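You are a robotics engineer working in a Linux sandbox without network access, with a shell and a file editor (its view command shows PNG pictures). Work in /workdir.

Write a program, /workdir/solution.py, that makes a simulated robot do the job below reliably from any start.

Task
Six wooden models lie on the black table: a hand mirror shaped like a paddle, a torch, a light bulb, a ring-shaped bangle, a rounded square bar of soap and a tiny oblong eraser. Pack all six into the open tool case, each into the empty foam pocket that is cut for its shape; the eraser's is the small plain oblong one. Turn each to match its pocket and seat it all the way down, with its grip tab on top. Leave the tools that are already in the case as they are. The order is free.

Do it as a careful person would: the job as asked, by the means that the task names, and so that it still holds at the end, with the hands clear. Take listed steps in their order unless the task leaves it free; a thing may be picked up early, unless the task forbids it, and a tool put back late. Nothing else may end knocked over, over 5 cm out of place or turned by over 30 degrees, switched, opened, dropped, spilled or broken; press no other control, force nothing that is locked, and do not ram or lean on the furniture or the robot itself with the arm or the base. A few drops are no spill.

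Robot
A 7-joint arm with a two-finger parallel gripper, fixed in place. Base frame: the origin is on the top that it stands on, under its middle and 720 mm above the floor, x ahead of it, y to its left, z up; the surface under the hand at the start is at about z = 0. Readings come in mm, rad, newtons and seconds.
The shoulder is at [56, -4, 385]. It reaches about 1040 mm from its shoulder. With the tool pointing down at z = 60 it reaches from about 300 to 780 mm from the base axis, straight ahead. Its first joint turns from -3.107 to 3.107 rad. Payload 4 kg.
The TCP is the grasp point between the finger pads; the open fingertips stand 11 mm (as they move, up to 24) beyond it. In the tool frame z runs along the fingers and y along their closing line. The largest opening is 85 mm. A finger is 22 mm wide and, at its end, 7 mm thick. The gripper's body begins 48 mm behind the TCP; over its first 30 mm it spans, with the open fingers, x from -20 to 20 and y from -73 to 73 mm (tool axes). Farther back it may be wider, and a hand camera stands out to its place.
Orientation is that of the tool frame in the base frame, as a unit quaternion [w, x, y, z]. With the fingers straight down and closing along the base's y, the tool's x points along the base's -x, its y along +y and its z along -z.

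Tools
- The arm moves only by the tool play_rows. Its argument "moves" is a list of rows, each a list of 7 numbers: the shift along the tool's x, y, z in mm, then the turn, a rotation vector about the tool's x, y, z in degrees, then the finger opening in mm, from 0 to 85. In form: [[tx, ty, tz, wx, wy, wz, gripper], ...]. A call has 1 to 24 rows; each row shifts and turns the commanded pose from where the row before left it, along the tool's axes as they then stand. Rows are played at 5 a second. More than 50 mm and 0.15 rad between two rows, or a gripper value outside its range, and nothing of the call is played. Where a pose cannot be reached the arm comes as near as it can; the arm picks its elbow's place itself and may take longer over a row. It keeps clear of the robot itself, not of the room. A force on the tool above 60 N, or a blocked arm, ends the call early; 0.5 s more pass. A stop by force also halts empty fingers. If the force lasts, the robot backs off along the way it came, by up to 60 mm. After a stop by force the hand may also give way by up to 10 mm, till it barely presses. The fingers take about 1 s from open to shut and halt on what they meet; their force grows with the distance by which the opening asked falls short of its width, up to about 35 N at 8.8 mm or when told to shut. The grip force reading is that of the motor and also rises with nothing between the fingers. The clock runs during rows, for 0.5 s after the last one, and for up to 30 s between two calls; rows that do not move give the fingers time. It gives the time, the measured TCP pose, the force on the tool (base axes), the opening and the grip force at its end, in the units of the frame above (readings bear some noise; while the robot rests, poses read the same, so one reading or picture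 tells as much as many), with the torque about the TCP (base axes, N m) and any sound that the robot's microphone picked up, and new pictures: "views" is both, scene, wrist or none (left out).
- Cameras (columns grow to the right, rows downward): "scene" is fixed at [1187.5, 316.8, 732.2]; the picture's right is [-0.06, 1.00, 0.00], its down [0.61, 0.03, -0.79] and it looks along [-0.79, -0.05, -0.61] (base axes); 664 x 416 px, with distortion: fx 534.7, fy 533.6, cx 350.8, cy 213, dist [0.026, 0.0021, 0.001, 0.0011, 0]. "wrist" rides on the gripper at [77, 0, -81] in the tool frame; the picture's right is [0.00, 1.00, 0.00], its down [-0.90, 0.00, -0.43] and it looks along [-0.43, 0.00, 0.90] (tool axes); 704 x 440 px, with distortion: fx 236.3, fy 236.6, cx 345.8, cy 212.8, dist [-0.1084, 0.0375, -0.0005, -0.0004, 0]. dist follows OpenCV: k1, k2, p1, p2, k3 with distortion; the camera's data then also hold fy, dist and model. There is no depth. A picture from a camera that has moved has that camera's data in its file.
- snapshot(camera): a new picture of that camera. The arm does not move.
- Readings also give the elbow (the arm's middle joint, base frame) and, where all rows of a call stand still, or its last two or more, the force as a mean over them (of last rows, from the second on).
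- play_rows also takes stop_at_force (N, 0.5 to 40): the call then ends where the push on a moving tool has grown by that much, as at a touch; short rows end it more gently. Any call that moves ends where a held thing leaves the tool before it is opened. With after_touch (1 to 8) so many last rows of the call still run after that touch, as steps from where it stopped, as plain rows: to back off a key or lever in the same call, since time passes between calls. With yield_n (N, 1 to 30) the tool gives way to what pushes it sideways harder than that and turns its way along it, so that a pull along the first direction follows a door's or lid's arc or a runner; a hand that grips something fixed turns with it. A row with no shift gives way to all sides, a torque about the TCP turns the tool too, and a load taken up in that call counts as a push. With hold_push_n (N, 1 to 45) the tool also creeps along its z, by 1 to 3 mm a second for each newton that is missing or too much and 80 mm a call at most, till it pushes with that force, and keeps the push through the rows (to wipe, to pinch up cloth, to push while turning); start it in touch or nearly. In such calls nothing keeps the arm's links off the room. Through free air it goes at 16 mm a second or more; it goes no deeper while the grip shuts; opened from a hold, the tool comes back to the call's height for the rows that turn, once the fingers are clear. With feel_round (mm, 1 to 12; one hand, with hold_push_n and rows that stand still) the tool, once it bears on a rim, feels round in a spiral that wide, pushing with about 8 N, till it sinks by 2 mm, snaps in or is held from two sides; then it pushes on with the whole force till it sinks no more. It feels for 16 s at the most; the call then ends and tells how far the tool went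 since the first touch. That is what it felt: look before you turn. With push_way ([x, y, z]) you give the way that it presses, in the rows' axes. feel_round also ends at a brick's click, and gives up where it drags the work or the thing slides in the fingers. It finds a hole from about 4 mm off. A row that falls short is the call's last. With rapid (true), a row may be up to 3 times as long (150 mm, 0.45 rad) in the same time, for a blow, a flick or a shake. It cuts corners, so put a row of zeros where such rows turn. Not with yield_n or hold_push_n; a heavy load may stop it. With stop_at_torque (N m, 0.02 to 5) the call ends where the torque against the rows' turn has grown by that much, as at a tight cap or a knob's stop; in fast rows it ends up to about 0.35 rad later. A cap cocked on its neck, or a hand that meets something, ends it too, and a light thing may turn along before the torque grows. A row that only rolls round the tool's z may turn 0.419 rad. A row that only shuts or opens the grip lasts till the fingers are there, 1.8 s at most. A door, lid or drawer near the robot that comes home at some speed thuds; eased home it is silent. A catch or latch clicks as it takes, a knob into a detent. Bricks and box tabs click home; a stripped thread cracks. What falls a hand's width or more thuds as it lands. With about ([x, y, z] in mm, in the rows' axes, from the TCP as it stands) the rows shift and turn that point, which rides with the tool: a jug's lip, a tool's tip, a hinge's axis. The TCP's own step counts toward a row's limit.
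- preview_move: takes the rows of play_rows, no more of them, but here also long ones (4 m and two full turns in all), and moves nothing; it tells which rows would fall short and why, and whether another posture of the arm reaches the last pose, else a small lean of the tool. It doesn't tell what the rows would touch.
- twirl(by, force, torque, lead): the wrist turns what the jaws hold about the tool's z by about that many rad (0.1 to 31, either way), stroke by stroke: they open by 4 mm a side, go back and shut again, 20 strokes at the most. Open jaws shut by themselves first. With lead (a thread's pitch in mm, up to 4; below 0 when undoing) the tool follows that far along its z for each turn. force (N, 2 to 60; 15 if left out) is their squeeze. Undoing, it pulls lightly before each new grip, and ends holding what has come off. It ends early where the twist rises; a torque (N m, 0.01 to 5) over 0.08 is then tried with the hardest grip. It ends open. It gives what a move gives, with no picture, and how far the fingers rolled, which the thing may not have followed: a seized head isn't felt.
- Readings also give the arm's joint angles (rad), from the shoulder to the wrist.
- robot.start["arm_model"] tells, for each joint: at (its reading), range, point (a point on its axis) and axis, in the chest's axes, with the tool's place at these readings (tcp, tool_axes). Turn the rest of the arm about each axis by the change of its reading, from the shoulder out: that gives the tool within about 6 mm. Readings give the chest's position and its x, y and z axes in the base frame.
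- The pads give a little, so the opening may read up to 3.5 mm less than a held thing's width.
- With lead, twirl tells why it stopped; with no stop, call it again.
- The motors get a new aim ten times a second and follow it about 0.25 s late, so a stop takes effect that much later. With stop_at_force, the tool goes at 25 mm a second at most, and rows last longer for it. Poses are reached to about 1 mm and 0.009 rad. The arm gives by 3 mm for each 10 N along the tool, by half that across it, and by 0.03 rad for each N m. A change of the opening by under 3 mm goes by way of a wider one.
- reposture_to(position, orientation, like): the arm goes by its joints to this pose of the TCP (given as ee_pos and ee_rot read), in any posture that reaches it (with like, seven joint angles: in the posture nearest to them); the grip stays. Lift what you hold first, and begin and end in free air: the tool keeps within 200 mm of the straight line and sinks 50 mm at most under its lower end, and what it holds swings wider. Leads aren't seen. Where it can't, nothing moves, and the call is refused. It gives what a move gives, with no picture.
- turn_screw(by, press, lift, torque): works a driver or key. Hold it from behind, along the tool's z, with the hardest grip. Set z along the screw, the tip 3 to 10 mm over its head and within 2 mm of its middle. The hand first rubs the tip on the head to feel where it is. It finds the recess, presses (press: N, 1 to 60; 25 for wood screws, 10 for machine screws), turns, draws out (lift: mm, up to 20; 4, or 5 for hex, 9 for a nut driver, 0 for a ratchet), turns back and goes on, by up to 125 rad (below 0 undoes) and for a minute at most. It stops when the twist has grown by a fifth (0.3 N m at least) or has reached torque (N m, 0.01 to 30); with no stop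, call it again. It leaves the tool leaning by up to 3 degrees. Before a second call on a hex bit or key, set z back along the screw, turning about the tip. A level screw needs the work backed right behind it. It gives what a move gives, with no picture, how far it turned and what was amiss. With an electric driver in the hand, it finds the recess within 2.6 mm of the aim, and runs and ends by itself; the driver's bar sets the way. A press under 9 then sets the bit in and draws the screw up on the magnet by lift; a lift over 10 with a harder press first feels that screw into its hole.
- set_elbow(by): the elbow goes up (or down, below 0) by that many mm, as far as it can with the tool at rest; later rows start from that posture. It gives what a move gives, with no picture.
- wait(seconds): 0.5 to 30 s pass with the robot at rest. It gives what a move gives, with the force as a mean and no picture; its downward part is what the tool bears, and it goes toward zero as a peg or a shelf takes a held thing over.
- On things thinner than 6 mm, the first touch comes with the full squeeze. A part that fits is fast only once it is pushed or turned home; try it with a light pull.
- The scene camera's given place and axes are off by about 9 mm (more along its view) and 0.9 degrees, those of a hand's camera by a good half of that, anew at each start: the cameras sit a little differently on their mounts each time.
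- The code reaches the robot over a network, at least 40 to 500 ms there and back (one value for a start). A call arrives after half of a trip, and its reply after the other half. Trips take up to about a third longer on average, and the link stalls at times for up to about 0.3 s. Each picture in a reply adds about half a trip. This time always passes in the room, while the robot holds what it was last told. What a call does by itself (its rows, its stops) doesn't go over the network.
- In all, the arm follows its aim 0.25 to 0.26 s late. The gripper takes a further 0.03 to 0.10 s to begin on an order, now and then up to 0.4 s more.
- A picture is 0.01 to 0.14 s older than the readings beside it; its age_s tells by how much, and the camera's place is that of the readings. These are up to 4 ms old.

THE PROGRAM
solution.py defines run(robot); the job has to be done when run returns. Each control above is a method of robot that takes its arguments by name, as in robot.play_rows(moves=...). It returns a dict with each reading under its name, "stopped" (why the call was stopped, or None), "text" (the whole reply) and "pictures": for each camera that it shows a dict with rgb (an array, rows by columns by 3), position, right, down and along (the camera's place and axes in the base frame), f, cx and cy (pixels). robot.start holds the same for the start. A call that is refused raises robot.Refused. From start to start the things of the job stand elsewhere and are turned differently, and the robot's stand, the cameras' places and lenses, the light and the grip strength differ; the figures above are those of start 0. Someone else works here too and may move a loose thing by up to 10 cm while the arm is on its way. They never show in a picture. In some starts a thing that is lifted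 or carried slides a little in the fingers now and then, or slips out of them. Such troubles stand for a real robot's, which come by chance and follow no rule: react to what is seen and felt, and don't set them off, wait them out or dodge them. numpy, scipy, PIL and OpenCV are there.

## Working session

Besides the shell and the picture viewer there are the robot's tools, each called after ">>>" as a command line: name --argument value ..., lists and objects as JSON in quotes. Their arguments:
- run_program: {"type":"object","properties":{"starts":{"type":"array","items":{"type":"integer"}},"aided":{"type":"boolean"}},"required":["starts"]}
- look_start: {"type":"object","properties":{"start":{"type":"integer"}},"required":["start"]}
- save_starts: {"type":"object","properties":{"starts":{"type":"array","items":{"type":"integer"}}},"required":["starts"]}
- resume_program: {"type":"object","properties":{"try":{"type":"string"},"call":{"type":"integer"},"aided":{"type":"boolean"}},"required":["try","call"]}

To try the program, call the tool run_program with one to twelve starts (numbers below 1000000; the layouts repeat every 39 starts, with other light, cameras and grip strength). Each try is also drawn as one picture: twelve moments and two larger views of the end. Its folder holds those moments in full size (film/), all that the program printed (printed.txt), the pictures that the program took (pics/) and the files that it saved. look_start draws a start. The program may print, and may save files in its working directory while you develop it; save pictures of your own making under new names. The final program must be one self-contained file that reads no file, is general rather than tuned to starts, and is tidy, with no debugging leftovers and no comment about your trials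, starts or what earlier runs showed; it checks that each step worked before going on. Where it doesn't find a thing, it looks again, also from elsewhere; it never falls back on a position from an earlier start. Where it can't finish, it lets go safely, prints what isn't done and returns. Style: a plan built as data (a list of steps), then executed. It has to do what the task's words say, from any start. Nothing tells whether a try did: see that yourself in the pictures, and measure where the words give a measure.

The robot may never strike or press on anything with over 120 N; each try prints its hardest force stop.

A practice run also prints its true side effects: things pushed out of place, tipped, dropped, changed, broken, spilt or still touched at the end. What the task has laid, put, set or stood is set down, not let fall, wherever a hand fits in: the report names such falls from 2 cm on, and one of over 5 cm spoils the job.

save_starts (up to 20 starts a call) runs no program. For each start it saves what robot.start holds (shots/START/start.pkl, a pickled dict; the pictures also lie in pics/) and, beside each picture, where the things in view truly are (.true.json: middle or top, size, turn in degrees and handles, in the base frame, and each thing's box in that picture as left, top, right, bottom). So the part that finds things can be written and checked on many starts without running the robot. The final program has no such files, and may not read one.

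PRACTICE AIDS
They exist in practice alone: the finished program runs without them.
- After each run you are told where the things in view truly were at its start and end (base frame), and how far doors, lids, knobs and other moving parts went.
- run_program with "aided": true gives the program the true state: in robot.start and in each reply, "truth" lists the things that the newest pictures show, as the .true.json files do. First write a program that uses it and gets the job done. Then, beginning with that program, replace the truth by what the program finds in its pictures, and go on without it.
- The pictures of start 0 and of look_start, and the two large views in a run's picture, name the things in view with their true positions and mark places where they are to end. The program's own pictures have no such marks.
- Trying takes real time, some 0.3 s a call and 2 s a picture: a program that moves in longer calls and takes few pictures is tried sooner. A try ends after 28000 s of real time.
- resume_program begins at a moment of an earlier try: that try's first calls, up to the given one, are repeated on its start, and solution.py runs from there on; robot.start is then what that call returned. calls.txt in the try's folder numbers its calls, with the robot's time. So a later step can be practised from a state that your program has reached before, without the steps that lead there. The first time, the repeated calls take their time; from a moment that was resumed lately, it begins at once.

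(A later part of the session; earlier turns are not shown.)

>>> run_program --starts '[1575,1577,1578,1579,1580,1581,1582,1583,1585,1586,1587,1175]' --aided true

```text
start 1575: the program ran to its end; ended at 841 s after 341 calls; force stops 0; side effects: none; picture: runs/018_start1575/film.png
truly, at the start (base frame, mm): wooden hand mirror middle [429.0, 458.0, 18.0], turned 51.0 degrees; mirror pocket top [806.0, -108.0, 189.0], turned 45.0 degrees; wooden bangle middle [277.0, -229.0, 16.0], turned -40.0 degrees; bangle pocket top [734.0, -47.0, 191.0], turned 105.0 degrees; wooden eraser middle [27.0, 242.0, 16.0], turned -99.0 degrees; eraser pocket top [708.0, -136.0, 193.0], turned -45.0 degrees; wooden soap bar middle [126.0, 315.0, 20.0], turned 82.0 degrees; soap pocket top [800.0, 21.0, 185.0], turned -45.0 degrees; wooden light bulb middle [280.0, 127.0, 38.0], turned -139.0 degrees; bulb pocket top [737.0, 71.0, 165.0], turned -83.0 degrees; wooden torch middle [213.0, 519.0, 29.0], turned 127.0 degrees; torch pocket top [733.0, 175.0, 173.0], turned -135.0 degrees; large wooden spanner middle [605.0, -57.0, 211.0], turned 46.0 degrees; near stay arm middle [588.0, -322.0, 262.0], turned to -0.0 degrees (shut -4.0, open 175.0); wooden screwdriver middle [545.0, -14.0, 205.0], turned -135.0 degrees; wooden perfume bottle middle [644.0, -210.0, 209.0], turned 137.0 degrees
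truly, at the end (base frame, mm): wooden hand mirror middle [807.0, -108.0, 207.0], turned 45.0 degrees; mirror pocket top [806.0, -108.0, 189.0], turned 45.0 degrees; wooden bangle middle [734.0, -46.0, 207.0], turned 105.0 degrees; bangle pocket top [734.0, -47.0, 191.0], turned 105.0 degrees; wooden eraser middle [708.0, -134.0, 208.0], turned -45.0 degrees; eraser pocket top [708.0, -136.0, 193.0], turned -45.0 degrees; wooden soap bar middle [799.0, 21.0, 204.0], turned 134.0 degrees; soap pocket top [800.0, 21.0, 185.0], turned -45.0 degrees; wooden light bulb middle [738.0, 71.0, 203.0], turned -84.0 degrees; bulb pocket top [737.0, 71.0, 165.0], turned -83.0 degrees; wooden torch middle [733.0, 173.0, 201.0], turned -135.0 degrees; torch pocket top [733.0, 175.0, 173.0], turned -135.0 degrees; wooden screwdriver middle [545.0, -14.0, 205.0], turned -135.0 degrees; near case latch middle [429.0, 41.0, 168.0], turned to 176.0 degrees (shut 0.0, open 176.0); far case latch middle [684.0, 296.0, 168.0], turned to 176.0 degrees (shut 0.0, open 176.0); large wooden spanner middle [605.0, -57.0, 211.0], turned 46.0 degrees
truly, parts that move: near stay arm turns from -4 (shut) to 175 (open) degrees: -0 at the start, -0 to -0 on the way, -0 at the end; near case latch turns from 0 (shut) to 176 (open) degrees: 176 at the start, 176 to 176 on the way, 176 at the end; far case latch turns from 0 (shut) to 176 (open) degrees: 176 at the start, 176 to 176 on the way, 176 at the end; far stay arm turns from -4 (shut) to 175 (open) degrees: -0 at the start, -0 to -0 on the way, -0 at the end; red sunglasses left temple turns from 88 (shut) to 0 (open) degrees: -0 at the start, -0 to -0 on the way, -0 at the end; red sunglasses right temple turns from 88 (shut) to 0 (open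) degrees: 0 at the start, 0 to 0 on the way, 0 at the end; tool case lid turns from 0 (shut) to 94 (open) degrees: 93.9 at the start, 93.9 to 93.9 on the way, 93.9 at the end; near stay link turns from 0 (shut) to 178 (open) degrees: -0 at the start, -0 to -0 on the way, -0 at the end
pack the bulb: it slipped out of the fingers
pack the eraser: it slipped out of the fingers
pack the eraser: it slipped out of the fingers
All six models are in their pockets.

start 1577: the program ran to its end; ended at 787 s after 345 calls; force stops 0; side effects: none; picture: runs/018_start1577/film.png
truly, at the start (base frame, mm): wooden hand mirror middle [468.0, 336.0, 18.0], turned 44.0 degrees; mirror pocket top [494.0, -97.0, 189.0], turned 0.0 degrees; wooden bangle middle [90.0, 441.0, 16.0], turned -122.0 degrees; bangle pocket top [486.0, -2.0, 191.0], turned 60.0 degrees; wooden eraser middle [178.0, 326.0, 16.0], turned -113.0 degrees; eraser pocket top [404.0, -47.0, 193.0], turned -90.0 degrees; wooden soap bar middle [265.0, 657.0, 20.0], turned -111.0 degrees; soap pocket top [580.0, -1.0, 185.0], turned -90.0 degrees; wooden light bulb middle [224.0, 442.0, 38.0], turned 103.0 degrees; bulb pocket top [571.0, 79.0, 165.0], turned -128.0 degrees; wooden torch middle [599.0, 703.0, 29.0], turned 178.0 degrees; torch pocket top [642.0, 156.0, 173.0], turned 180.0 degrees; wooden screwdriver middle [376.0, 155.0, 205.0], turned 180.0 degrees; large wooden spanner middle [388.0, 82.0, 211.0], turned 1.0 degrees; near case latch middle [333.0, 276.0, 168.0], turned to 176.0 degrees (shut 0.0, open 176.0); far case latch middle [693.0, 276.0, 168.0], turned to 176.0 degrees (shut 0.0, open 176.0)
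truly, at the end (base frame, mm): wooden hand mirror middle [494.0, -97.0, 207.0], turned 0.0 degrees; mirror pocket top [494.0, -97.0, 189.0], turned 0.0 degrees; wooden bangle middle [485.0, -2.0, 207.0], turned 60.0 degrees; bangle pocket top [486.0, -2.0, 191.0], turned 60.0 degrees; wooden eraser middle [405.0, -46.0, 208.0], turned 90.0 degrees; eraser pocket top [404.0, -47.0, 193.0], turned -90.0 degrees; wooden soap bar middle [581.0, -1.0, 204.0], turned 90.0 degrees; soap pocket top [580.0, -1.0, 185.0], turned -90.0 degrees; wooden light bulb middle [575.0, 80.0, 203.0], turned -128.0 degrees; bulb pocket top [571.0, 79.0, 165.0], turned -128.0 degrees; wooden torch middle [644.0, 153.0, 201.0], turned -180.0 degrees; torch pocket top [642.0, 156.0, 173.0], turned 180.0 degrees; large wooden spanner middle [388.0, 82.0, 211.0], turned 1.0 degrees; wooden screwdriver middle [376.0, 155.0, 205.0], turned 180.0 degrees; wooden perfume bottle middle [307.0, -54.0, 209.0], turned 92.0 degrees; perfume bottle cap middle [307.0, -91.0, 197.0], turned 90.0 degrees
truly, parts that move: near case latch turns from 0 (shut) to 176 (open) degrees: 176 at the start, 176 to 176 on the way, 176 at the end; far case latch turns from 0 (shut) to 176 (open) degrees: 176 at the start, 176 to 176 on the way, 176 at the end; tool case lid turns from 0 (shut) to 94 (open) degrees: 93.9 at the start, 93.9 to 93.9 on the way, 93.9 at the end; near stay link turns from 0 (shut) to 178 (open) degrees: -0 at the start, -0 to -0 on the way, -0 at the end; near stay arm turns from -4 (shut) to 175 (open) degrees: -0 at the start, -0 to -0 on the way, -0 at the end
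pack the torch: it slipped out of the fingers
pack the torch: it slipped out of the fingers
pack the torch: it slipped out of the fingers
pack the bangle: it slipped out of the fingers
pack the eraser: it slipped out of the fingers
All six models are in their pockets.

start 1578: the program ran to its end; ended at 768 s after 310 calls; force stops 0; side effects: none; picture: runs/018_start1578/film.png
truly, at the start (base frame, mm): wooden hand mirror middle [534.0, 231.0, 18.0], turned 63.0 degrees; mirror pocket top [494.0, -147.0, 189.0], turned 0.0 degrees; wooden bangle middle [111.0, 409.0, 16.0], turned -95.0 degrees; bangle pocket top [486.0, -52.0, 191.0], turned 60.0 degrees; wooden eraser middle [277.0, 476.0, 16.0], turned -40.0 degrees; eraser pocket top [404.0, -97.0, 193.0], turned -90.0 degrees; wooden soap bar middle [279.0, 590.0, 20.0], turned -30.0 degrees; soap pocket top [580.0, -51.0, 185.0], turned -90.0 degrees; wooden light bulb middle [258.0, 302.0, 38.0], turned -8.0 degrees; bulb pocket top [571.0, 29.0, 165.0], turned -128.0 degrees; wooden torch middle [573.0, 541.0, 29.0], turned 128.0 degrees; torch pocket top [642.0, 106.0, 173.0], turned 180.0 degrees; large wooden spanner middle [388.0, 32.0, 211.0], turned 1.0 degrees; wooden screwdriver middle [376.0, 105.0, 205.0], turned 180.0 degrees; wooden perfume bottle middle [307.0, -104.0, 209.0], turned 92.0 degrees; tool case middle [513.0, -27.0, 135.0], turned -90.0 degrees
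truly, at the end (base frame, mm): wooden hand mirror middle [493.0, -147.0, 207.0], turned 0.0 degrees; mirror pocket top [494.0, -147.0, 189.0], turned 0.0 degrees; wooden bangle middle [486.0, -52.0, 207.0], turned 59.0 degrees; bangle pocket top [486.0, -52.0, 191.0], turned 60.0 degrees; wooden eraser middle [404.0, -96.0, 208.0], turned -90.0 degrees; eraser pocket top [404.0, -97.0, 193.0], turned -90.0 degrees; wooden soap bar middle [581.0, -51.0, 204.0], turned -180.0 degrees; soap pocket top [580.0, -51.0, 185.0], turned -90.0 degrees; wooden light bulb middle [572.0, 27.0, 203.0], turned -128.0 degrees; bulb pocket top [571.0, 29.0, 165.0], turned -128.0 degrees; wooden torch middle [643.0, 106.0, 201.0], turned -180.0 degrees; torch pocket top [642.0, 106.0, 173.0], turned 180.0 degrees; wooden screwdriver middle [376.0, 105.0, 205.0], turned 180.0 degrees; large wooden spanner middle [388.0, 32.0, 211.0], turned 1.0 degrees; near case latch middle [333.0, 226.0, 168.0], turned to 176.0 degrees (shut 0.0, open 176.0); far case latch middle [693.0, 226.0, 168.0], turned to 176.0 degrees (shut 0.0, open 176.0)
truly, parts that move: tool case lid turns from 0 (shut) to 94 (open) degrees: 93.9 at the start, 93.9 to 93.9 on the way, 93.9 at the end; near case latch turns from 0 (shut) to 176 (open) degrees: 176 at the start, 176 to 176 on the way, 176 at the end; far case latch turns from 0 (shut) to 176 (open) degrees: 176 at the start, 176 to 176 on the way, 176 at the end; far stay arm turns from -4 (shut) to 175 (open) degrees: -0 at the start, -0 to -0 on the way, -0 at the end; near stay arm turns from -4 (shut) to 175 (open) degrees: -0 at the start, -0 to -0 on the way, -0 at the end
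pack the bulb: it slipped out of the fingers
pack the soap: it slipped out of the fingers
All six models are in their pockets.

start 1579: the program ran to its end; ended at 763 s after 316 calls; force stops 0; side effects: none; picture: runs/018_start1579/film.png
truly, at the start (base frame, mm): wooden hand mirror middle [379.0, 330.0, 18.0], turned -82.0 degrees; mirror pocket top [877.0, -178.0, 189.0], turned 45.0 degrees; wooden bangle middle [186.0, -230.0, 16.0], turned 62.0 degrees; bangle pocket top [805.0, -117.0, 191.0], turned 105.0 degrees; wooden eraser middle [204.0, 227.0, 16.0], turned 143.0 degrees; eraser pocket top [778.0, -206.0, 193.0], turned -45.0 degrees; wooden soap bar middle [453.0, 111.0, 20.0], turned -58.0 degrees; soap pocket top [870.0, -49.0, 185.0], turned -45.0 degrees; wooden light bulb middle [402.0, 19.0, 38.0], turned -130.0 degrees; bulb pocket top [807.0, 1.0, 165.0], turned -83.0 degrees; wooden torch middle [535.0, 480.0, 29.0], turned -84.0 degrees; torch pocket top [803.0, 105.0, 173.0], turned -135.0 degrees; near case latch middle [500.0, -29.0, 168.0], turned to 176.0 degrees (shut 0.0, open 176.0); wooden screwdriver middle [616.0, -84.0, 205.0], turned -135.0 degrees
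truly, at the end (base frame, mm): wooden hand mirror middle [878.0, -178.0, 207.0], turned 45.0 degrees; mirror pocket top [877.0, -178.0, 189.0], turned 45.0 degrees; wooden bangle middle [805.0, -116.0, 207.0], turned 105.0 degrees; bangle pocket top [805.0, -117.0, 191.0], turned 105.0 degrees; wooden eraser middle [778.0, -207.0, 208.0], turned -45.0 degrees; eraser pocket top [778.0, -206.0, 193.0], turned -45.0 degrees; wooden soap bar middle [871.0, -50.0, 204.0], turned -45.0 degrees; soap pocket top [870.0, -49.0, 185.0], turned -45.0 degrees; wooden light bulb middle [809.0, 1.0, 203.0], turned -83.0 degrees; bulb pocket top [807.0, 1.0, 165.0], turned -83.0 degrees; wooden torch middle [804.0, 105.0, 201.0], turned -135.0 degrees; torch pocket top [803.0, 105.0, 173.0], turned -135.0 degrees; wooden screwdriver middle [616.0, -84.0, 205.0], turned -135.0 degrees; near case latch middle [500.0, -29.0, 168.0], turned to 176.0 degrees (shut 0.0, open 176.0); large wooden spanner middle [676.0, -127.0, 211.0], turned 46.0 degrees; wooden perfume bottle middle [714.0, -280.0, 209.0], turned 137.0 degrees
truly, parts that move: near case latch turns from 0 (shut) to 176 (open) degrees: 176 at the start, 176 to 176 on the way, 176 at the end; far case latch turns from 0 (shut) to 176 (open) degrees: 176 at the start, 176 to 176 on the way, 176 at the end; near stay arm turns from -4 (shut) to 175 (open) degrees: -0 at the start, -0 to -0 on the way, -0 at the end; near stay link turns from 0 (shut) to 178 (open) degrees: -0 at the start, -0 to -0 on the way, -0 at the end
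All six models are in their pockets.

start 1580: the program ran to its end; ended at 608 s after 243 calls; force stops 0; side effects: none; picture: runs/018_start1580/film.png
truly, at the start (base frame, mm): wooden hand mirror middle [554.0, 341.0, 18.0], turned 160.0 degrees; mirror pocket top [503.0, -99.0, 198.0], turned 0.0 degrees; wooden bangle middle [-3.0, 530.0, 16.0], turned -81.0 degrees; bangle pocket top [494.0, -5.0, 200.0], turned 60.0 degrees; wooden eraser middle [238.0, 697.0, 16.0], turned 24.0 degrees; eraser pocket top [412.0, -49.0, 199.0], turned -90.0 degrees; wooden soap bar middle [376.0, 738.0, 20.0], turned 88.0 degrees; soap pocket top [588.0, -3.0, 197.0], turned -90.0 degrees; wooden light bulb middle [316.0, 438.0, 38.0], turned 53.0 degrees; bulb pocket top [580.0, 77.0, 176.0], turned -128.0 degrees; wooden torch middle [524.0, 730.0, 29.0], turned -8.0 degrees; torch pocket top [650.0, 154.0, 186.0], turned -180.0 degrees; large wooden spanner middle [396.0, 79.0, 217.0], turned 1.0 degrees; wooden screwdriver middle [384.0, 152.0, 211.0], turned 180.0 degrees; wooden perfume bottle middle [315.0, -55.0, 212.0], turned 0.0 degrees; tool case middle [523.0, 20.0, 145.0], turned -90.0 degrees
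truly, at the end (base frame, mm): wooden hand mirror middle [502.0, -99.0, 216.0], turned 0.0 degrees; mirror pocket top [503.0, -99.0, 198.0], turned 0.0 degrees; wooden bangle middle [494.0, -5.0, 216.0], turned 60.0 degrees; bangle pocket top [494.0, -5.0, 200.0], turned 60.0 degrees; wooden eraser middle [412.0, -49.0, 215.0], turned 90.0 degrees; eraser pocket top [412.0, -49.0, 199.0], turned -90.0 degrees; wooden soap bar middle [588.0, -3.0, 216.0], turned -90.0 degrees; soap pocket top [588.0, -3.0, 197.0], turned -90.0 degrees; wooden light bulb middle [580.0, 75.0, 215.0], turned -129.0 degrees; bulb pocket top [580.0, 77.0, 176.0], turned -128.0 degrees; wooden torch middle [650.0, 154.0, 215.0], turned -180.0 degrees; torch pocket top [650.0, 154.0, 186.0], turned -180.0 degrees; large wooden spanner middle [396.0, 79.0, 217.0], turned 1.0 degrees; wooden screwdriver middle [384.0, 152.0, 211.0], turned 180.0 degrees; wooden perfume bottle middle [315.0, -55.0, 212.0], turned 0.0 degrees; perfume bottle cap middle [315.0, -92.0, 200.0], turned 1.0 degrees
truly, parts that move: far case latch turns from 0 (shut) to 176 (open) degrees: 176 at the start, 176 to 176 on the way, 176 at the end; near case latch turns from 0 (shut) to 176 (open) degrees: 176 at the start, 176 to 176 on the way, 176 at the end
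All six models are in their pockets.

start 1581: the program ran to its end; ended at 765 s after 305 calls; force stops 0; side effects: none; picture: runs/018_start1581/film.png
truly, at the start (base frame, mm): wooden hand mirror middle [655.0, 430.0, 18.0], turned -121.0 degrees; mirror pocket top [494.0, -47.0, 189.0], turned 0.0 degrees; wooden bangle middle [101.0, 488.0, 16.0], turned -20.0 degrees; bangle pocket top [486.0, 48.0, 191.0], turned 60.0 degrees; wooden eraser middle [359.0, 557.0, 16.0], turned -17.0 degrees; eraser pocket top [404.0, 3.0, 193.0], turned -90.0 degrees; wooden soap bar middle [298.0, 660.0, 20.0], turned -151.0 degrees; soap pocket top [580.0, 49.0, 185.0], turned -90.0 degrees; wooden light bulb middle [324.0, 395.0, 38.0], turned -91.0 degrees; bulb pocket top [571.0, 129.0, 165.0], turned -128.0 degrees; wooden torch middle [629.0, 680.0, 29.0], turned -7.0 degrees; torch pocket top [642.0, 206.0, 173.0], turned 180.0 degrees; large wooden spanner middle [388.0, 132.0, 211.0], turned 1.0 degrees; wooden perfume bottle middle [307.0, -4.0, 209.0], turned 92.0 degrees; perfume bottle cap middle [307.0, -41.0, 197.0], turned 90.0 degrees; wooden screwdriver middle [376.0, 205.0, 205.0], turned 180.0 degrees
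truly, at the end (base frame, mm): wooden hand mirror middle [494.0, -47.0, 207.0], turned 0.0 degrees; mirror pocket top [494.0, -47.0, 189.0], turned 0.0 degrees; wooden bangle middle [487.0, 48.0, 207.0], turned 60.0 degrees; bangle pocket top [486.0, 48.0, 191.0], turned 60.0 degrees; wooden eraser middle [404.0, 3.0, 208.0], turned -90.0 degrees; eraser pocket top [404.0, 3.0, 193.0], turned -90.0 degrees; wooden soap bar middle [580.0, 50.0, 204.0], turned 90.0 degrees; soap pocket top [580.0, 49.0, 185.0], turned -90.0 degrees; wooden light bulb middle [572.0, 127.0, 203.0], turned -128.0 degrees; bulb pocket top [571.0, 129.0, 165.0], turned -128.0 degrees; wooden torch middle [642.0, 206.0, 201.0], turned 180.0 degrees; torch pocket top [642.0, 206.0, 173.0], turned 180.0 degrees; wooden screwdriver middle [376.0, 205.0, 205.0], turned 180.0 degrees; large wooden spanner middle [388.0, 132.0, 211.0], turned 1.0 degrees; near case latch middle [333.0, 326.0, 168.0], turned to 176.0 degrees (shut 0.0, open 176.0); far case latch middle [693.0, 326.0, 168.0], turned to 176.0 degrees (shut 0.0, open 176.0)
truly, parts that move: near case latch turns from 0 (shut) to 176 (open) degrees: 176 at the start, 176 to 176 on the way, 176 at the end; far case latch turns from 0 (shut) to 176 (open) degrees: 176 at the start, 176 to 176 on the way, 176 at the end; red sunglasses left temple turns from 88 (shut) to 0 (open) degrees: -0 at the start, -0 to -0 on the way, -0 at the end; red sunglasses right temple turns from 88 (shut) to 0 (open) degrees: 0 at the start, 0 to 0 on the way, 0 at the end; far stay arm turns from -4 (shut) to 175 (open) degrees: -0 at the start, -0 to -0 on the way, -0 at the end; near stay arm turns from -4 (shut) to 175 (open) degrees: -0 at the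 start, -0 to -0 on the way, -0 at the end
pack the bulb: it slipped out of the fingers
All six models are in their pockets.

start 1582: the program ran to its end; ended at 588 s after 279 calls; force stops 0; side effects: none; picture: runs/018_start1582/film.png
truly, at the start (base frame, mm): wooden hand mirror middle [612.0, -693.0, 18.0], turned 172.0 degrees; mirror pocket top [53.0, -494.0, 189.0], turned -90.0 degrees; wooden bangle middle [377.0, -99.0, 16.0], turned 93.0 degrees; bangle pocket top [148.0, -486.0, 191.0], turned -30.0 degrees; wooden eraser middle [535.0, -333.0, 16.0], turned -1.0 degrees; eraser pocket top [103.0, -404.0, 193.0], turned 180.0 degrees; wooden soap bar middle [807.0, -180.0, 20.0], turned -55.0 degrees; soap pocket top [149.0, -580.0, 185.0], turned 180.0 degrees; wooden light bulb middle [496.0, -464.0, 38.0], turned -32.0 degrees; bulb pocket top [229.0, -571.0, 165.0], turned 142.0 degrees; wooden torch middle [701.0, -363.0, 29.0], turned 171.0 degrees; torch pocket top [305.0, -642.0, 173.0], turned 90.0 degrees; wooden screwdriver middle [305.0, -376.0, 205.0], turned 90.0 degrees; large wooden spanner middle [232.0, -388.0, 211.0], turned -89.0 degrees; near case latch middle [426.0, -333.0, 168.0], turned to 176.0 degrees (shut 0.0, open 176.0); wooden perfume bottle middle [96.0, -307.0, 209.0], turned 2.0 degrees
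truly, at the end (base frame, mm): wooden hand mirror middle [53.0, -493.0, 207.0], turned -90.0 degrees; mirror pocket top [53.0, -494.0, 189.0], turned -90.0 degrees; wooden bangle middle [148.0, -487.0, 207.0], turned -29.0 degrees; bangle pocket top [148.0, -486.0, 191.0], turned -30.0 degrees; wooden eraser middle [104.0, -404.0, 208.0], turned 0.0 degrees; eraser pocket top [103.0, -404.0, 193.0], turned 180.0 degrees; wooden soap bar middle [150.0, -581.0, 204.0], turned 180.0 degrees; soap pocket top [149.0, -580.0, 185.0], turned 180.0 degrees; wooden light bulb middle [229.0, -573.0, 203.0], turned 142.0 degrees; bulb pocket top [229.0, -571.0, 165.0], turned 142.0 degrees; wooden torch middle [306.0, -643.0, 201.0], turned 90.0 degrees; torch pocket top [305.0, -642.0, 173.0], turned 90.0 degrees; wooden screwdriver middle [305.0, -376.0, 205.0], turned 90.0 degrees; large wooden spanner middle [232.0, -388.0, 211.0], turned -89.0 degrees; near case latch middle [426.0, -333.0, 168.0], turned to 176.0 degrees (shut 0.0, open 176.0); far case latch middle [426.0, -693.0, 168.0], turned to 176.0 degrees (shut 0.0, open 176.0)
truly, parts that move: near case latch turns from 0 (shut) to 176 (open) degrees: 176 at the start, 176 to 176 on the way, 176 at the end; far case latch turns from 0 (shut) to 176 (open) degrees: 176 at the start, 176 to 176 on the way, 176 at the end; red sunglasses left temple turns from 88 (shut) to 0 (open) degrees: -0 at the start, -0 to -0 on the way, -0 at the end; near stay arm turns from -4 (shut) to 175 (open) degrees: -0 at the start, -0 to -0 on the way, -0 at the end
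pack the torch: the fingers shut to 0 mm instead of 7 mm
All six models are in their pockets.

start 1583: the program ran to its end; ended at 584 s after 278 calls; force stops 0; side effects: none; picture: runs/018_start1583/film.png
truly, at the start (base frame, mm): wooden hand mirror middle [513.0, 413.0, 18.0], turned 166.0 degrees; mirror pocket top [494.0, -47.0, 189.0], turned 0.0 degrees; wooden bangle middle [35.0, 515.0, 16.0], turned 147.0 degrees; bangle pocket top [486.0, 48.0, 191.0], turned 60.0 degrees; wooden eraser middle [289.0, 570.0, 16.0], turned 10.0 degrees; eraser pocket top [404.0, 3.0, 193.0], turned -90.0 degrees; wooden soap bar middle [424.0, 716.0, 20.0], turned 146.0 degrees; soap pocket top [580.0, 49.0, 185.0], turned -90.0 degrees; wooden light bulb middle [265.0, 424.0, 38.0], turned -149.0 degrees; bulb pocket top [571.0, 129.0, 165.0], turned -128.0 degrees; wooden torch middle [680.0, 700.0, 29.0], turned -114.0 degrees; torch pocket top [642.0, 206.0, 173.0], turned 180.0 degrees; near case latch middle [333.0, 326.0, 168.0], turned to 176.0 degrees (shut 0.0, open 176.0); wooden screwdriver middle [376.0, 205.0, 205.0], turned 180.0 degrees; large wooden spanner middle [388.0, 132.0, 211.0], turned 1.0 degrees; near stay arm middle [188.0, -44.0, 262.0], turned to -0.0 degrees (shut -4.0, open 175.0)
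truly, at the end (base frame, mm): wooden hand mirror middle [494.0, -47.0, 207.0], turned 0.0 degrees; mirror pocket top [494.0, -47.0, 189.0], turned 0.0 degrees; wooden bangle middle [485.0, 48.0, 207.0], turned 61.0 degrees; bangle pocket top [486.0, 48.0, 191.0], turned 60.0 degrees; wooden eraser middle [404.0, 4.0, 208.0], turned -90.0 degrees; eraser pocket top [404.0, 3.0, 193.0], turned -90.0 degrees; wooden soap bar middle [579.0, 49.0, 204.0], turned -1.0 degrees; soap pocket top [580.0, 49.0, 185.0], turned -90.0 degrees; wooden light bulb middle [572.0, 127.0, 203.0], turned -128.0 degrees; bulb pocket top [571.0, 129.0, 165.0], turned -128.0 degrees; wooden torch middle [642.0, 205.0, 201.0], turned -180.0 degrees; torch pocket top [642.0, 206.0, 173.0], turned 180.0 degrees; wooden screwdriver middle [376.0, 205.0, 205.0], turned 180.0 degrees; large wooden spanner middle [388.0, 132.0, 211.0], turned 1.0 degrees; near case latch middle [333.0, 326.0, 168.0], turned to 176.0 degrees (shut 0.0, open 176.0); far case latch middle [693.0, 326.0, 168.0], turned to 176.0 degrees (shut 0.0, open 176.0)
truly, parts that move: near case latch turns from 0 (shut) to 176 (open) degrees: 176 at the start, 176 to 176 on the way, 176 at the end; near stay arm turns from -4 (shut) to 175 (open) degrees: -0 at the start, -0 to -0 on the way, -0 at the end; far case latch turns from 0 (shut) to 176 (open) degrees: 176 at the start, 176 to 176 on the way, 176 at the end
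pack the torch: it has been moved
All six models are in their pockets.

start 1585: the program ran to its end; ended at 561 s after 269 calls; force stops 0; side effects: none; picture: runs/018_start1585/film.png
truly, at the start (base frame, mm): wooden hand mirror middle [728.0, 360.0, 18.0], turned 150.0 degrees; mirror pocket top [494.0, -97.0, 189.0], turned 0.0 degrees; wooden bangle middle [324.0, 411.0, 16.0], turned 107.0 degrees; bangle pocket top [486.0, -2.0, 191.0], turned 60.0 degrees; wooden eraser middle [195.0, 687.0, 16.0], turned -40.0 degrees; eraser pocket top [404.0, -47.0, 193.0], turned -90.0 degrees; wooden soap bar middle [387.0, 619.0, 20.0], turned -133.0 degrees; soap pocket top [580.0, -1.0, 185.0], turned -90.0 degrees; wooden light bulb middle [172.0, 594.0, 38.0], turned -18.0 degrees; bulb pocket top [571.0, 79.0, 165.0], turned -128.0 degrees; wooden torch middle [554.0, 727.0, 29.0], turned -91.0 degrees; torch pocket top [642.0, 156.0, 173.0], turned 180.0 degrees; large wooden spanner middle [388.0, 82.0, 211.0], turned 1.0 degrees; wooden perfume bottle middle [307.0, -54.0, 209.0], turned 92.0 degrees; perfume bottle cap middle [307.0, -91.0, 197.0], turned 90.0 degrees; tool case lid middle [513.0, -329.0, 477.0], turned to 93.9 degrees (shut 0.0, open 94.0)
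truly, at the end (base frame, mm): wooden hand mirror middle [493.0, -97.0, 207.0], turned 0.0 degrees; mirror pocket top [494.0, -97.0, 189.0], turned 0.0 degrees; wooden bangle middle [486.0, -2.0, 207.0], turned 60.0 degrees; bangle pocket top [486.0, -2.0, 191.0], turned 60.0 degrees; wooden eraser middle [405.0, -46.0, 208.0], turned 90.0 degrees; eraser pocket top [404.0, -47.0, 193.0], turned -90.0 degrees; wooden soap bar middle [581.0, 0.0, 204.0], turned 90.0 degrees; soap pocket top [580.0, -1.0, 185.0], turned -90.0 degrees; wooden light bulb middle [573.0, 79.0, 203.0], turned -128.0 degrees; bulb pocket top [571.0, 79.0, 165.0], turned -128.0 degrees; wooden torch middle [642.0, 154.0, 201.0], turned 180.0 degrees; torch pocket top [642.0, 156.0, 173.0], turned 180.0 degrees; wooden screwdriver middle [376.0, 155.0, 205.0], turned 180.0 degrees; large wooden spanner middle [388.0, 82.0, 211.0], turned 1.0 degrees; near case latch middle [333.0, 276.0, 168.0], turned to 176.0 degrees (shut 0.0, open 176.0); far case latch middle [693.0, 276.0, 168.0], turned to 176.0 degrees (shut 0.0, open 176.0)
truly, parts that move: tool case lid turns from 0 (shut) to 94 (open) degrees: 93.9 at the start, 93.9 to 93.9 on the way, 93.9 at the end; far case latch turns from 0 (shut) to 176 (open) degrees: 176 at the start, 176 to 176 on the way, 176 at the end; near case latch turns from 0 (shut) to 176 (open) degrees: 176 at the start, 176 to 176 on the way, 176 at the end; red sunglasses left temple turns from 88 (shut) to 0 (open) degrees: -0 at the start, -0 to -0 on the way, -0 at the end; red sunglasses right temple turns from 88 (shut) to 0 (open) degrees: 0 at the start, 0 to 0 on the way, 0 at the end; near stay arm turns from -4 (shut) to 175 (open) degrees: -0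 at the start, -0 to -0 on the way, -0 at the end
All six models are in their pockets.

start 1586: the program ran to its end; ended at 1746 s after 729 calls; force stops 0; side effects: none; picture: runs/018_start1586/film.png
truly, at the start (base frame, mm): wooden hand mirror middle [435.0, -575.0, 18.0], turned 17.0 degrees; mirror pocket top [53.0, -494.0, 189.0], turned -90.0 degrees; wooden bangle middle [626.0, 70.0, 16.0], turned 74.0 degrees; bangle pocket top [148.0, -486.0, 191.0], turned -30.0 degrees; wooden eraser middle [882.0, -180.0, 16.0], turned -103.0 degrees; eraser pocket top [103.0, -404.0, 193.0], turned 180.0 degrees; wooden soap bar middle [774.0, -319.0, 20.0], turned 71.0 degrees; soap pocket top [149.0, -580.0, 185.0], turned 180.0 degrees; wooden light bulb middle [542.0, -278.0, 38.0], turned 28.0 degrees; bulb pocket top [229.0, -571.0, 165.0], turned 142.0 degrees; wooden torch middle [732.0, -519.0, 29.0], turned -167.0 degrees; torch pocket top [305.0, -642.0, 173.0], turned 90.0 degrees; near case latch middle [426.0, -333.0, 168.0], turned to 176.0 degrees (shut 0.0, open 176.0); wooden screwdriver middle [305.0, -376.0, 205.0], turned 90.0 degrees; large wooden spanner middle [232.0, -388.0, 211.0], turned -89.0 degrees; wooden perfume bottle middle [96.0, -307.0, 209.0], turned 2.0 degrees
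truly, at the end (base frame, mm): wooden hand mirror middle [54.0, -494.0, 207.0], turned -90.0 degrees; mirror pocket top [53.0, -494.0, 189.0], turned -90.0 degrees; wooden bangle middle [147.0, -486.0, 207.0], turned -31.0 degrees; bangle pocket top [148.0, -486.0, 191.0], turned -30.0 degrees; wooden eraser middle [103.0, -404.0, 208.0], turned 0.0 degrees; eraser pocket top [103.0, -404.0, 193.0], turned 180.0 degrees; wooden soap bar middle [149.0, -581.0, 204.0], turned -90.0 degrees; soap pocket top [149.0, -580.0, 185.0], turned 180.0 degrees; wooden light bulb middle [228.0, -572.0, 203.0], turned 142.0 degrees; bulb pocket top [229.0, -571.0, 165.0], turned 142.0 degrees; wooden torch middle [304.0, -643.0, 201.0], turned 90.0 degrees; torch pocket top [305.0, -642.0, 173.0], turned 90.0 degrees; wooden screwdriver middle [305.0, -376.0, 205.0], turned 90.0 degrees; large wooden spanner middle [232.0, -388.0, 211.0], turned -89.0 degrees; near case latch middle [426.0, -333.0, 168.0], turned to 176.0 degrees (shut 0.0, open 176.0); far case latch middle [426.0, -693.0, 168.0], turned to 176.0 degrees (shut 0.0, open 176.0)
truly, parts that move: near case latch turns from 0 (shut) to 176 (open) degrees: 176 at the start, 176 to 176 on the way, 176 at the end; far case latch turns from 0 (shut) to 176 (open) degrees: 176 at the start, 176 to 176 on the way, 176 at the end; near stay arm turns from -4 (shut) to 175 (open) degrees: -0 at the start, -0 to -0 on the way, -0 at the end
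pack the bulb: it slipped out of the fingers
pack the torch: the arm was stopped (the held thing left the tool; the commanded pose is now the measured one)
pack the torch: it slipped out of the fingers
pack the torch: it slipped out of the fingers
pack the torch: the fingers shut to 0 mm instead of 50 mm
pack the torch: the fingers shut to 0 mm instead of 50 mm
pack the torch: it slipped out of the fingers
pack the torch: the fingers shut to 0 mm instead of 50 mm
pack the soap: it slipped out of the fingers
pack the eraser: it slipped out of the fingers
pack the torch: it slipped out of the fingers
pack the torch: it slipped out of the fingers
All six models are in their pockets.

start 1587: the program ran to its end; ended at 594 s after 255 calls; force stops 0; side effects: none; picture: runs/018_start1587/film.png
truly, at the start (base frame, mm): wooden hand mirror middle [608.0, 304.0, 18.0], turned -61.0 degrees; mirror pocket top [494.0, -147.0, 189.0], turned 0.0 degrees; wooden bangle middle [296.0, 495.0, 16.0], turned 119.0 degrees; bangle pocket top [486.0, -52.0, 191.0], turned 60.0 degrees; wooden eraser middle [200.0, 348.0, 16.0], turned -130.0 degrees; eraser pocket top [404.0, -97.0, 193.0], turned -90.0 degrees; wooden soap bar middle [229.0, 637.0, 20.0], turned 76.0 degrees; soap pocket top [580.0, -51.0, 185.0], turned -90.0 degrees; wooden light bulb middle [295.0, 342.0, 38.0], turned 35.0 degrees; wooden torch middle [490.0, 566.0, 29.0], turned -55.0 degrees; torch pocket top [642.0, 106.0, 173.0], turned 180.0 degrees; near case latch middle [333.0, 226.0, 168.0], turned to 176.0 degrees (shut 0.0, open 176.0); wooden screwdriver middle [376.0, 105.0, 205.0], turned 180.0 degrees; large wooden spanner middle [388.0, 32.0, 211.0], turned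 1.0 degrees
truly, at the end (base frame, mm): wooden hand mirror middle [494.0, -147.0, 207.0], turned 0.0 degrees; mirror pocket top [494.0, -147.0, 189.0], turned 0.0 degrees; wooden bangle middle [486.0, -52.0, 207.0], turned 60.0 degrees; bangle pocket top [486.0, -52.0, 191.0], turned 60.0 degrees; wooden eraser middle [405.0, -96.0, 208.0], turned 90.0 degrees; eraser pocket top [404.0, -97.0, 193.0], turned -90.0 degrees; wooden soap bar middle [580.0, -49.0, 204.0], turned -90.0 degrees; soap pocket top [580.0, -51.0, 185.0], turned -90.0 degrees; wooden light bulb middle [573.0, 29.0, 203.0], turned -128.0 degrees; bulb pocket top [571.0, 29.0, 165.0], turned -128.0 degrees; wooden torch middle [643.0, 106.0, 201.0], turned 180.0 degrees; torch pocket top [642.0, 106.0, 173.0], turned 180.0 degrees; large wooden spanner middle [388.0, 32.0, 211.0], turned 1.0 degrees; wooden screwdriver middle [376.0, 105.0, 205.0], turned 180.0 degrees; wooden perfume bottle middle [307.0, -104.0, 209.0], turned 92.0 degrees; perfume bottle cap middle [306.0, -141.0, 197.0], turned 90.0 degrees
truly, parts that move: near case latch turns from 0 (shut) to 176 (open) degrees: 176 at the start, 176 to 176 on the way, 176 at the end; far case latch turns from 0 (shut) to 176 (open) degrees: 176 at the start, 176 to 176 on the way, 176 at the end; near stay arm turns from -4 (shut) to 175 (open) degrees: -0 at the start, -0 to -0 on the way, -0 at the end; far stay arm turns from -4 (shut) to 175 (open) degrees: -0 at the start, -0 to -0 on the way, -0 at the end
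pack the bangle: the fingers shut to 0 mm instead of 7 mm
All six models are in their pockets.

start 1175: the program ran to its end; ended at 905 s after 429 calls; force stops 0; side effects: none; picture: runs/018_start1175/film.png
truly, at the start (base frame, mm): wooden hand mirror middle [547.0, 228.0, 18.0], turned -125.0 degrees; mirror pocket top [877.0, -178.0, 189.0], turned 45.0 degrees; wooden bangle middle [363.0, -266.0, 16.0], turned -32.0 degrees; bangle pocket top [805.0, -117.0, 191.0], turned 105.0 degrees; wooden eraser middle [429.0, 57.0, 16.0], turned -88.0 degrees; eraser pocket top [778.0, -206.0, 193.0], turned -45.0 degrees; wooden soap bar middle [268.0, 306.0, 20.0], turned 131.0 degrees; soap pocket top [870.0, -49.0, 185.0], turned -45.0 degrees; wooden light bulb middle [302.0, -24.0, 38.0], turned -99.0 degrees; wooden torch middle [371.0, 399.0, 29.0], turned 145.0 degrees; torch pocket top [803.0, 105.0, 173.0], turned -135.0 degrees; near stay arm middle [659.0, -393.0, 262.0], turned to -0.0 degrees (shut -4.0, open 175.0); near stay link middle [748.0, -477.0, 357.0], turned to -0.0 degrees (shut 0.0, open 178.0); wooden perfume bottle middle [714.0, -280.0, 209.0], turned 137.0 degrees; perfume bottle cap middle [741.0, -307.0, 197.0], turned 135.0 degrees; large wooden spanner middle [676.0, -127.0, 211.0], turned 46.0 degrees
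truly, at the end (base frame, mm): wooden hand mirror middle [878.0, -180.0, 207.0], turned 45.0 degrees; mirror pocket top [877.0, -178.0, 189.0], turned 45.0 degrees; wooden bangle middle [805.0, -117.0, 207.0], turned 105.0 degrees; bangle pocket top [805.0, -117.0, 191.0], turned 105.0 degrees; wooden eraser middle [778.0, -208.0, 208.0], turned -45.0 degrees; eraser pocket top [778.0, -206.0, 193.0], turned -45.0 degrees; wooden soap bar middle [871.0, -50.0, 204.0], turned 45.0 degrees; soap pocket top [870.0, -49.0, 185.0], turned -45.0 degrees; wooden light bulb middle [809.0, 0.0, 203.0], turned -83.0 degrees; bulb pocket top [807.0, 1.0, 165.0], turned -83.0 degrees; wooden torch middle [802.0, 105.0, 201.0], turned -135.0 degrees; torch pocket top [803.0, 105.0, 173.0], turned -135.0 degrees; wooden screwdriver middle [616.0, -84.0, 205.0], turned -135.0 degrees; near case latch middle [500.0, -29.0, 168.0], turned to 176.0 degrees (shut 0.0, open 176.0); large wooden spanner middle [676.0, -127.0, 211.0], turned 46.0 degrees; wooden perfume bottle middle [714.0, -280.0, 209.0], turned 137.0 degrees
truly, parts that move: near stay arm turns from -4 (shut) to 175 (open) degrees: -0 at the start, -0 to -0 on the way, -0 at the end; near stay link turns from 0 (shut) to 178 (open) degrees: -0 at the start, -0 to -0 on the way, -0 at the end; near case latch turns from 0 (shut) to 176 (open) degrees: 176 at the start, 176 to 176 on the way, 176 at the end; far case latch turns from 0 (shut) to 176 (open) degrees: 176 at the start, 176 to 176 on the way, 176 at the end; far stay arm turns from -4 (shut) to 175 (open) degrees: -0 at the start, -0 to -0 on the way, -0 at the end; tool case lid turns from 0 (shut) to 94 (open) degrees: 93.9 at the start, 93.9 to 93.9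 on the way, 93.9 at the end; far stay link turns from 0 (shut) to 178 (open) degrees: -0 at the start, -0 to -0 on the way, -0 at the end
pack the mirror: it has been moved
pack the mirror: it slipped out of the fingers
pack the soap: it slipped out of the fingers
pack the soap: it slipped out of the fingers
All six models are in their pockets.
```

```bash
cd /workdir/dev; python an.py 018
```

```text
018_start1175 36:stage bulb w8 l35 >0 | 132:stage mirror w7 l-5 >0 | 165:SETB approach it has been moved | 189:SLIP | 203:lies 11F | 246:SLIP | 317:stage bangle w7 l-0 >0
018_start1575 50:SLIP | 70:lies 28 | 124:meas torch err [0.2, 0.1, 6.7] 0/1 | 127:short torch 5.6 | 266:SLIP | 296:SLIP
018_start1577 80:SLIP | 99:SLIP | 122:SLIP | 246:SLIP | 297:SLIP
018_start1578 46:SLIP | 64:lies 28 | 176:SLIP | 208:lies 90
018_start1579 39:stage bulb w8 l20 >0 | 214:stage bangle w7 l20 >0
018_start1580 
018_start1581 45:SLIP | 64:lies 28 | 96:stage torch w50 l40 >0 | R107
018_start1582 77:SETB grasp the fingers shut to 0 mm ins | 87:lies 20 | 119:stage mirror w44 l50 >0
018_start1583 69:stage torch w7 l50 >0 | 106:SETB approach it has been moved
018_start1585 67:stage torch w7 l45 >0 | 183:short soap 5.7
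018_start1586 58:lies 110 | 58:stage bulb w26 l83 >28 | 66:meas bulb err [3.7, 1.9, 23.5] 108/64 | 73:meas bulb err [-1.4, 22.1, 8.3] 28/14 | 75:meas bulb err [-1.5, 22.5, 7.6] 27/14 | 78:short bulb 9.1 | 80:meas bulb err [-1.8, 22.5, 7.4] 28/14 | 82:meas bulb err [-1.0, 22.4, 7.6] 28/14 | 85:short bulb 9.2 | 87:meas bulb err [-1.1, 22.6, 7.8] 28/14 | 89:meas bulb err [-1.2, 22.1, 7.8] 28/14 | 93:short bulb 9.7 | 95:meas bulb err [-1.4, 22.7, 7.8] 28/13 | 97:meas bulb err [-0.7, 23.1, 7.8] 27/14 | 101:short bulb 8.0 | 117:lies 29 | 151:stage torch w50 l50 >0 | 188:SLIP | 209:lies 159F | 209:stage torch w33 l-9 >117 | 236:lies 117 | 236:stage torch w50 l81 >20 | 251:SLIP | 265:lies 20 | 274:SLIP | 289:lies 117 | 289:stage torch w50 l86 >20 | 299:SETB grasp the fingers shut to 0 mm ins | 311:lies 117 | 311:stage torch w50 l86 >20 | 320:SETB grasp the fingers shut to 0 mm ins | 332:lies 117 | 332:stage torch w50 l81 >20 | 343:SLIP | 359:lies 117 | 359:stage torch w50 l86 >20 | 367:SETB grasp the fingers shut to 0 mm ins | 381:lies 117 | 381:stage torch w50 l86 >20 | 410:stage mirror w7 l35 >0 | 480:SLIP | 566:SLIP | 624:lies 20 | 632:SLIP | 645:lies 20 | 653:SLIP | 671:lies 117 | 671:stage torch w33 l4 >80 | 701:lies 80
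018_start1587 180:SETB grasp the fingers shut to 0 mm ins
```

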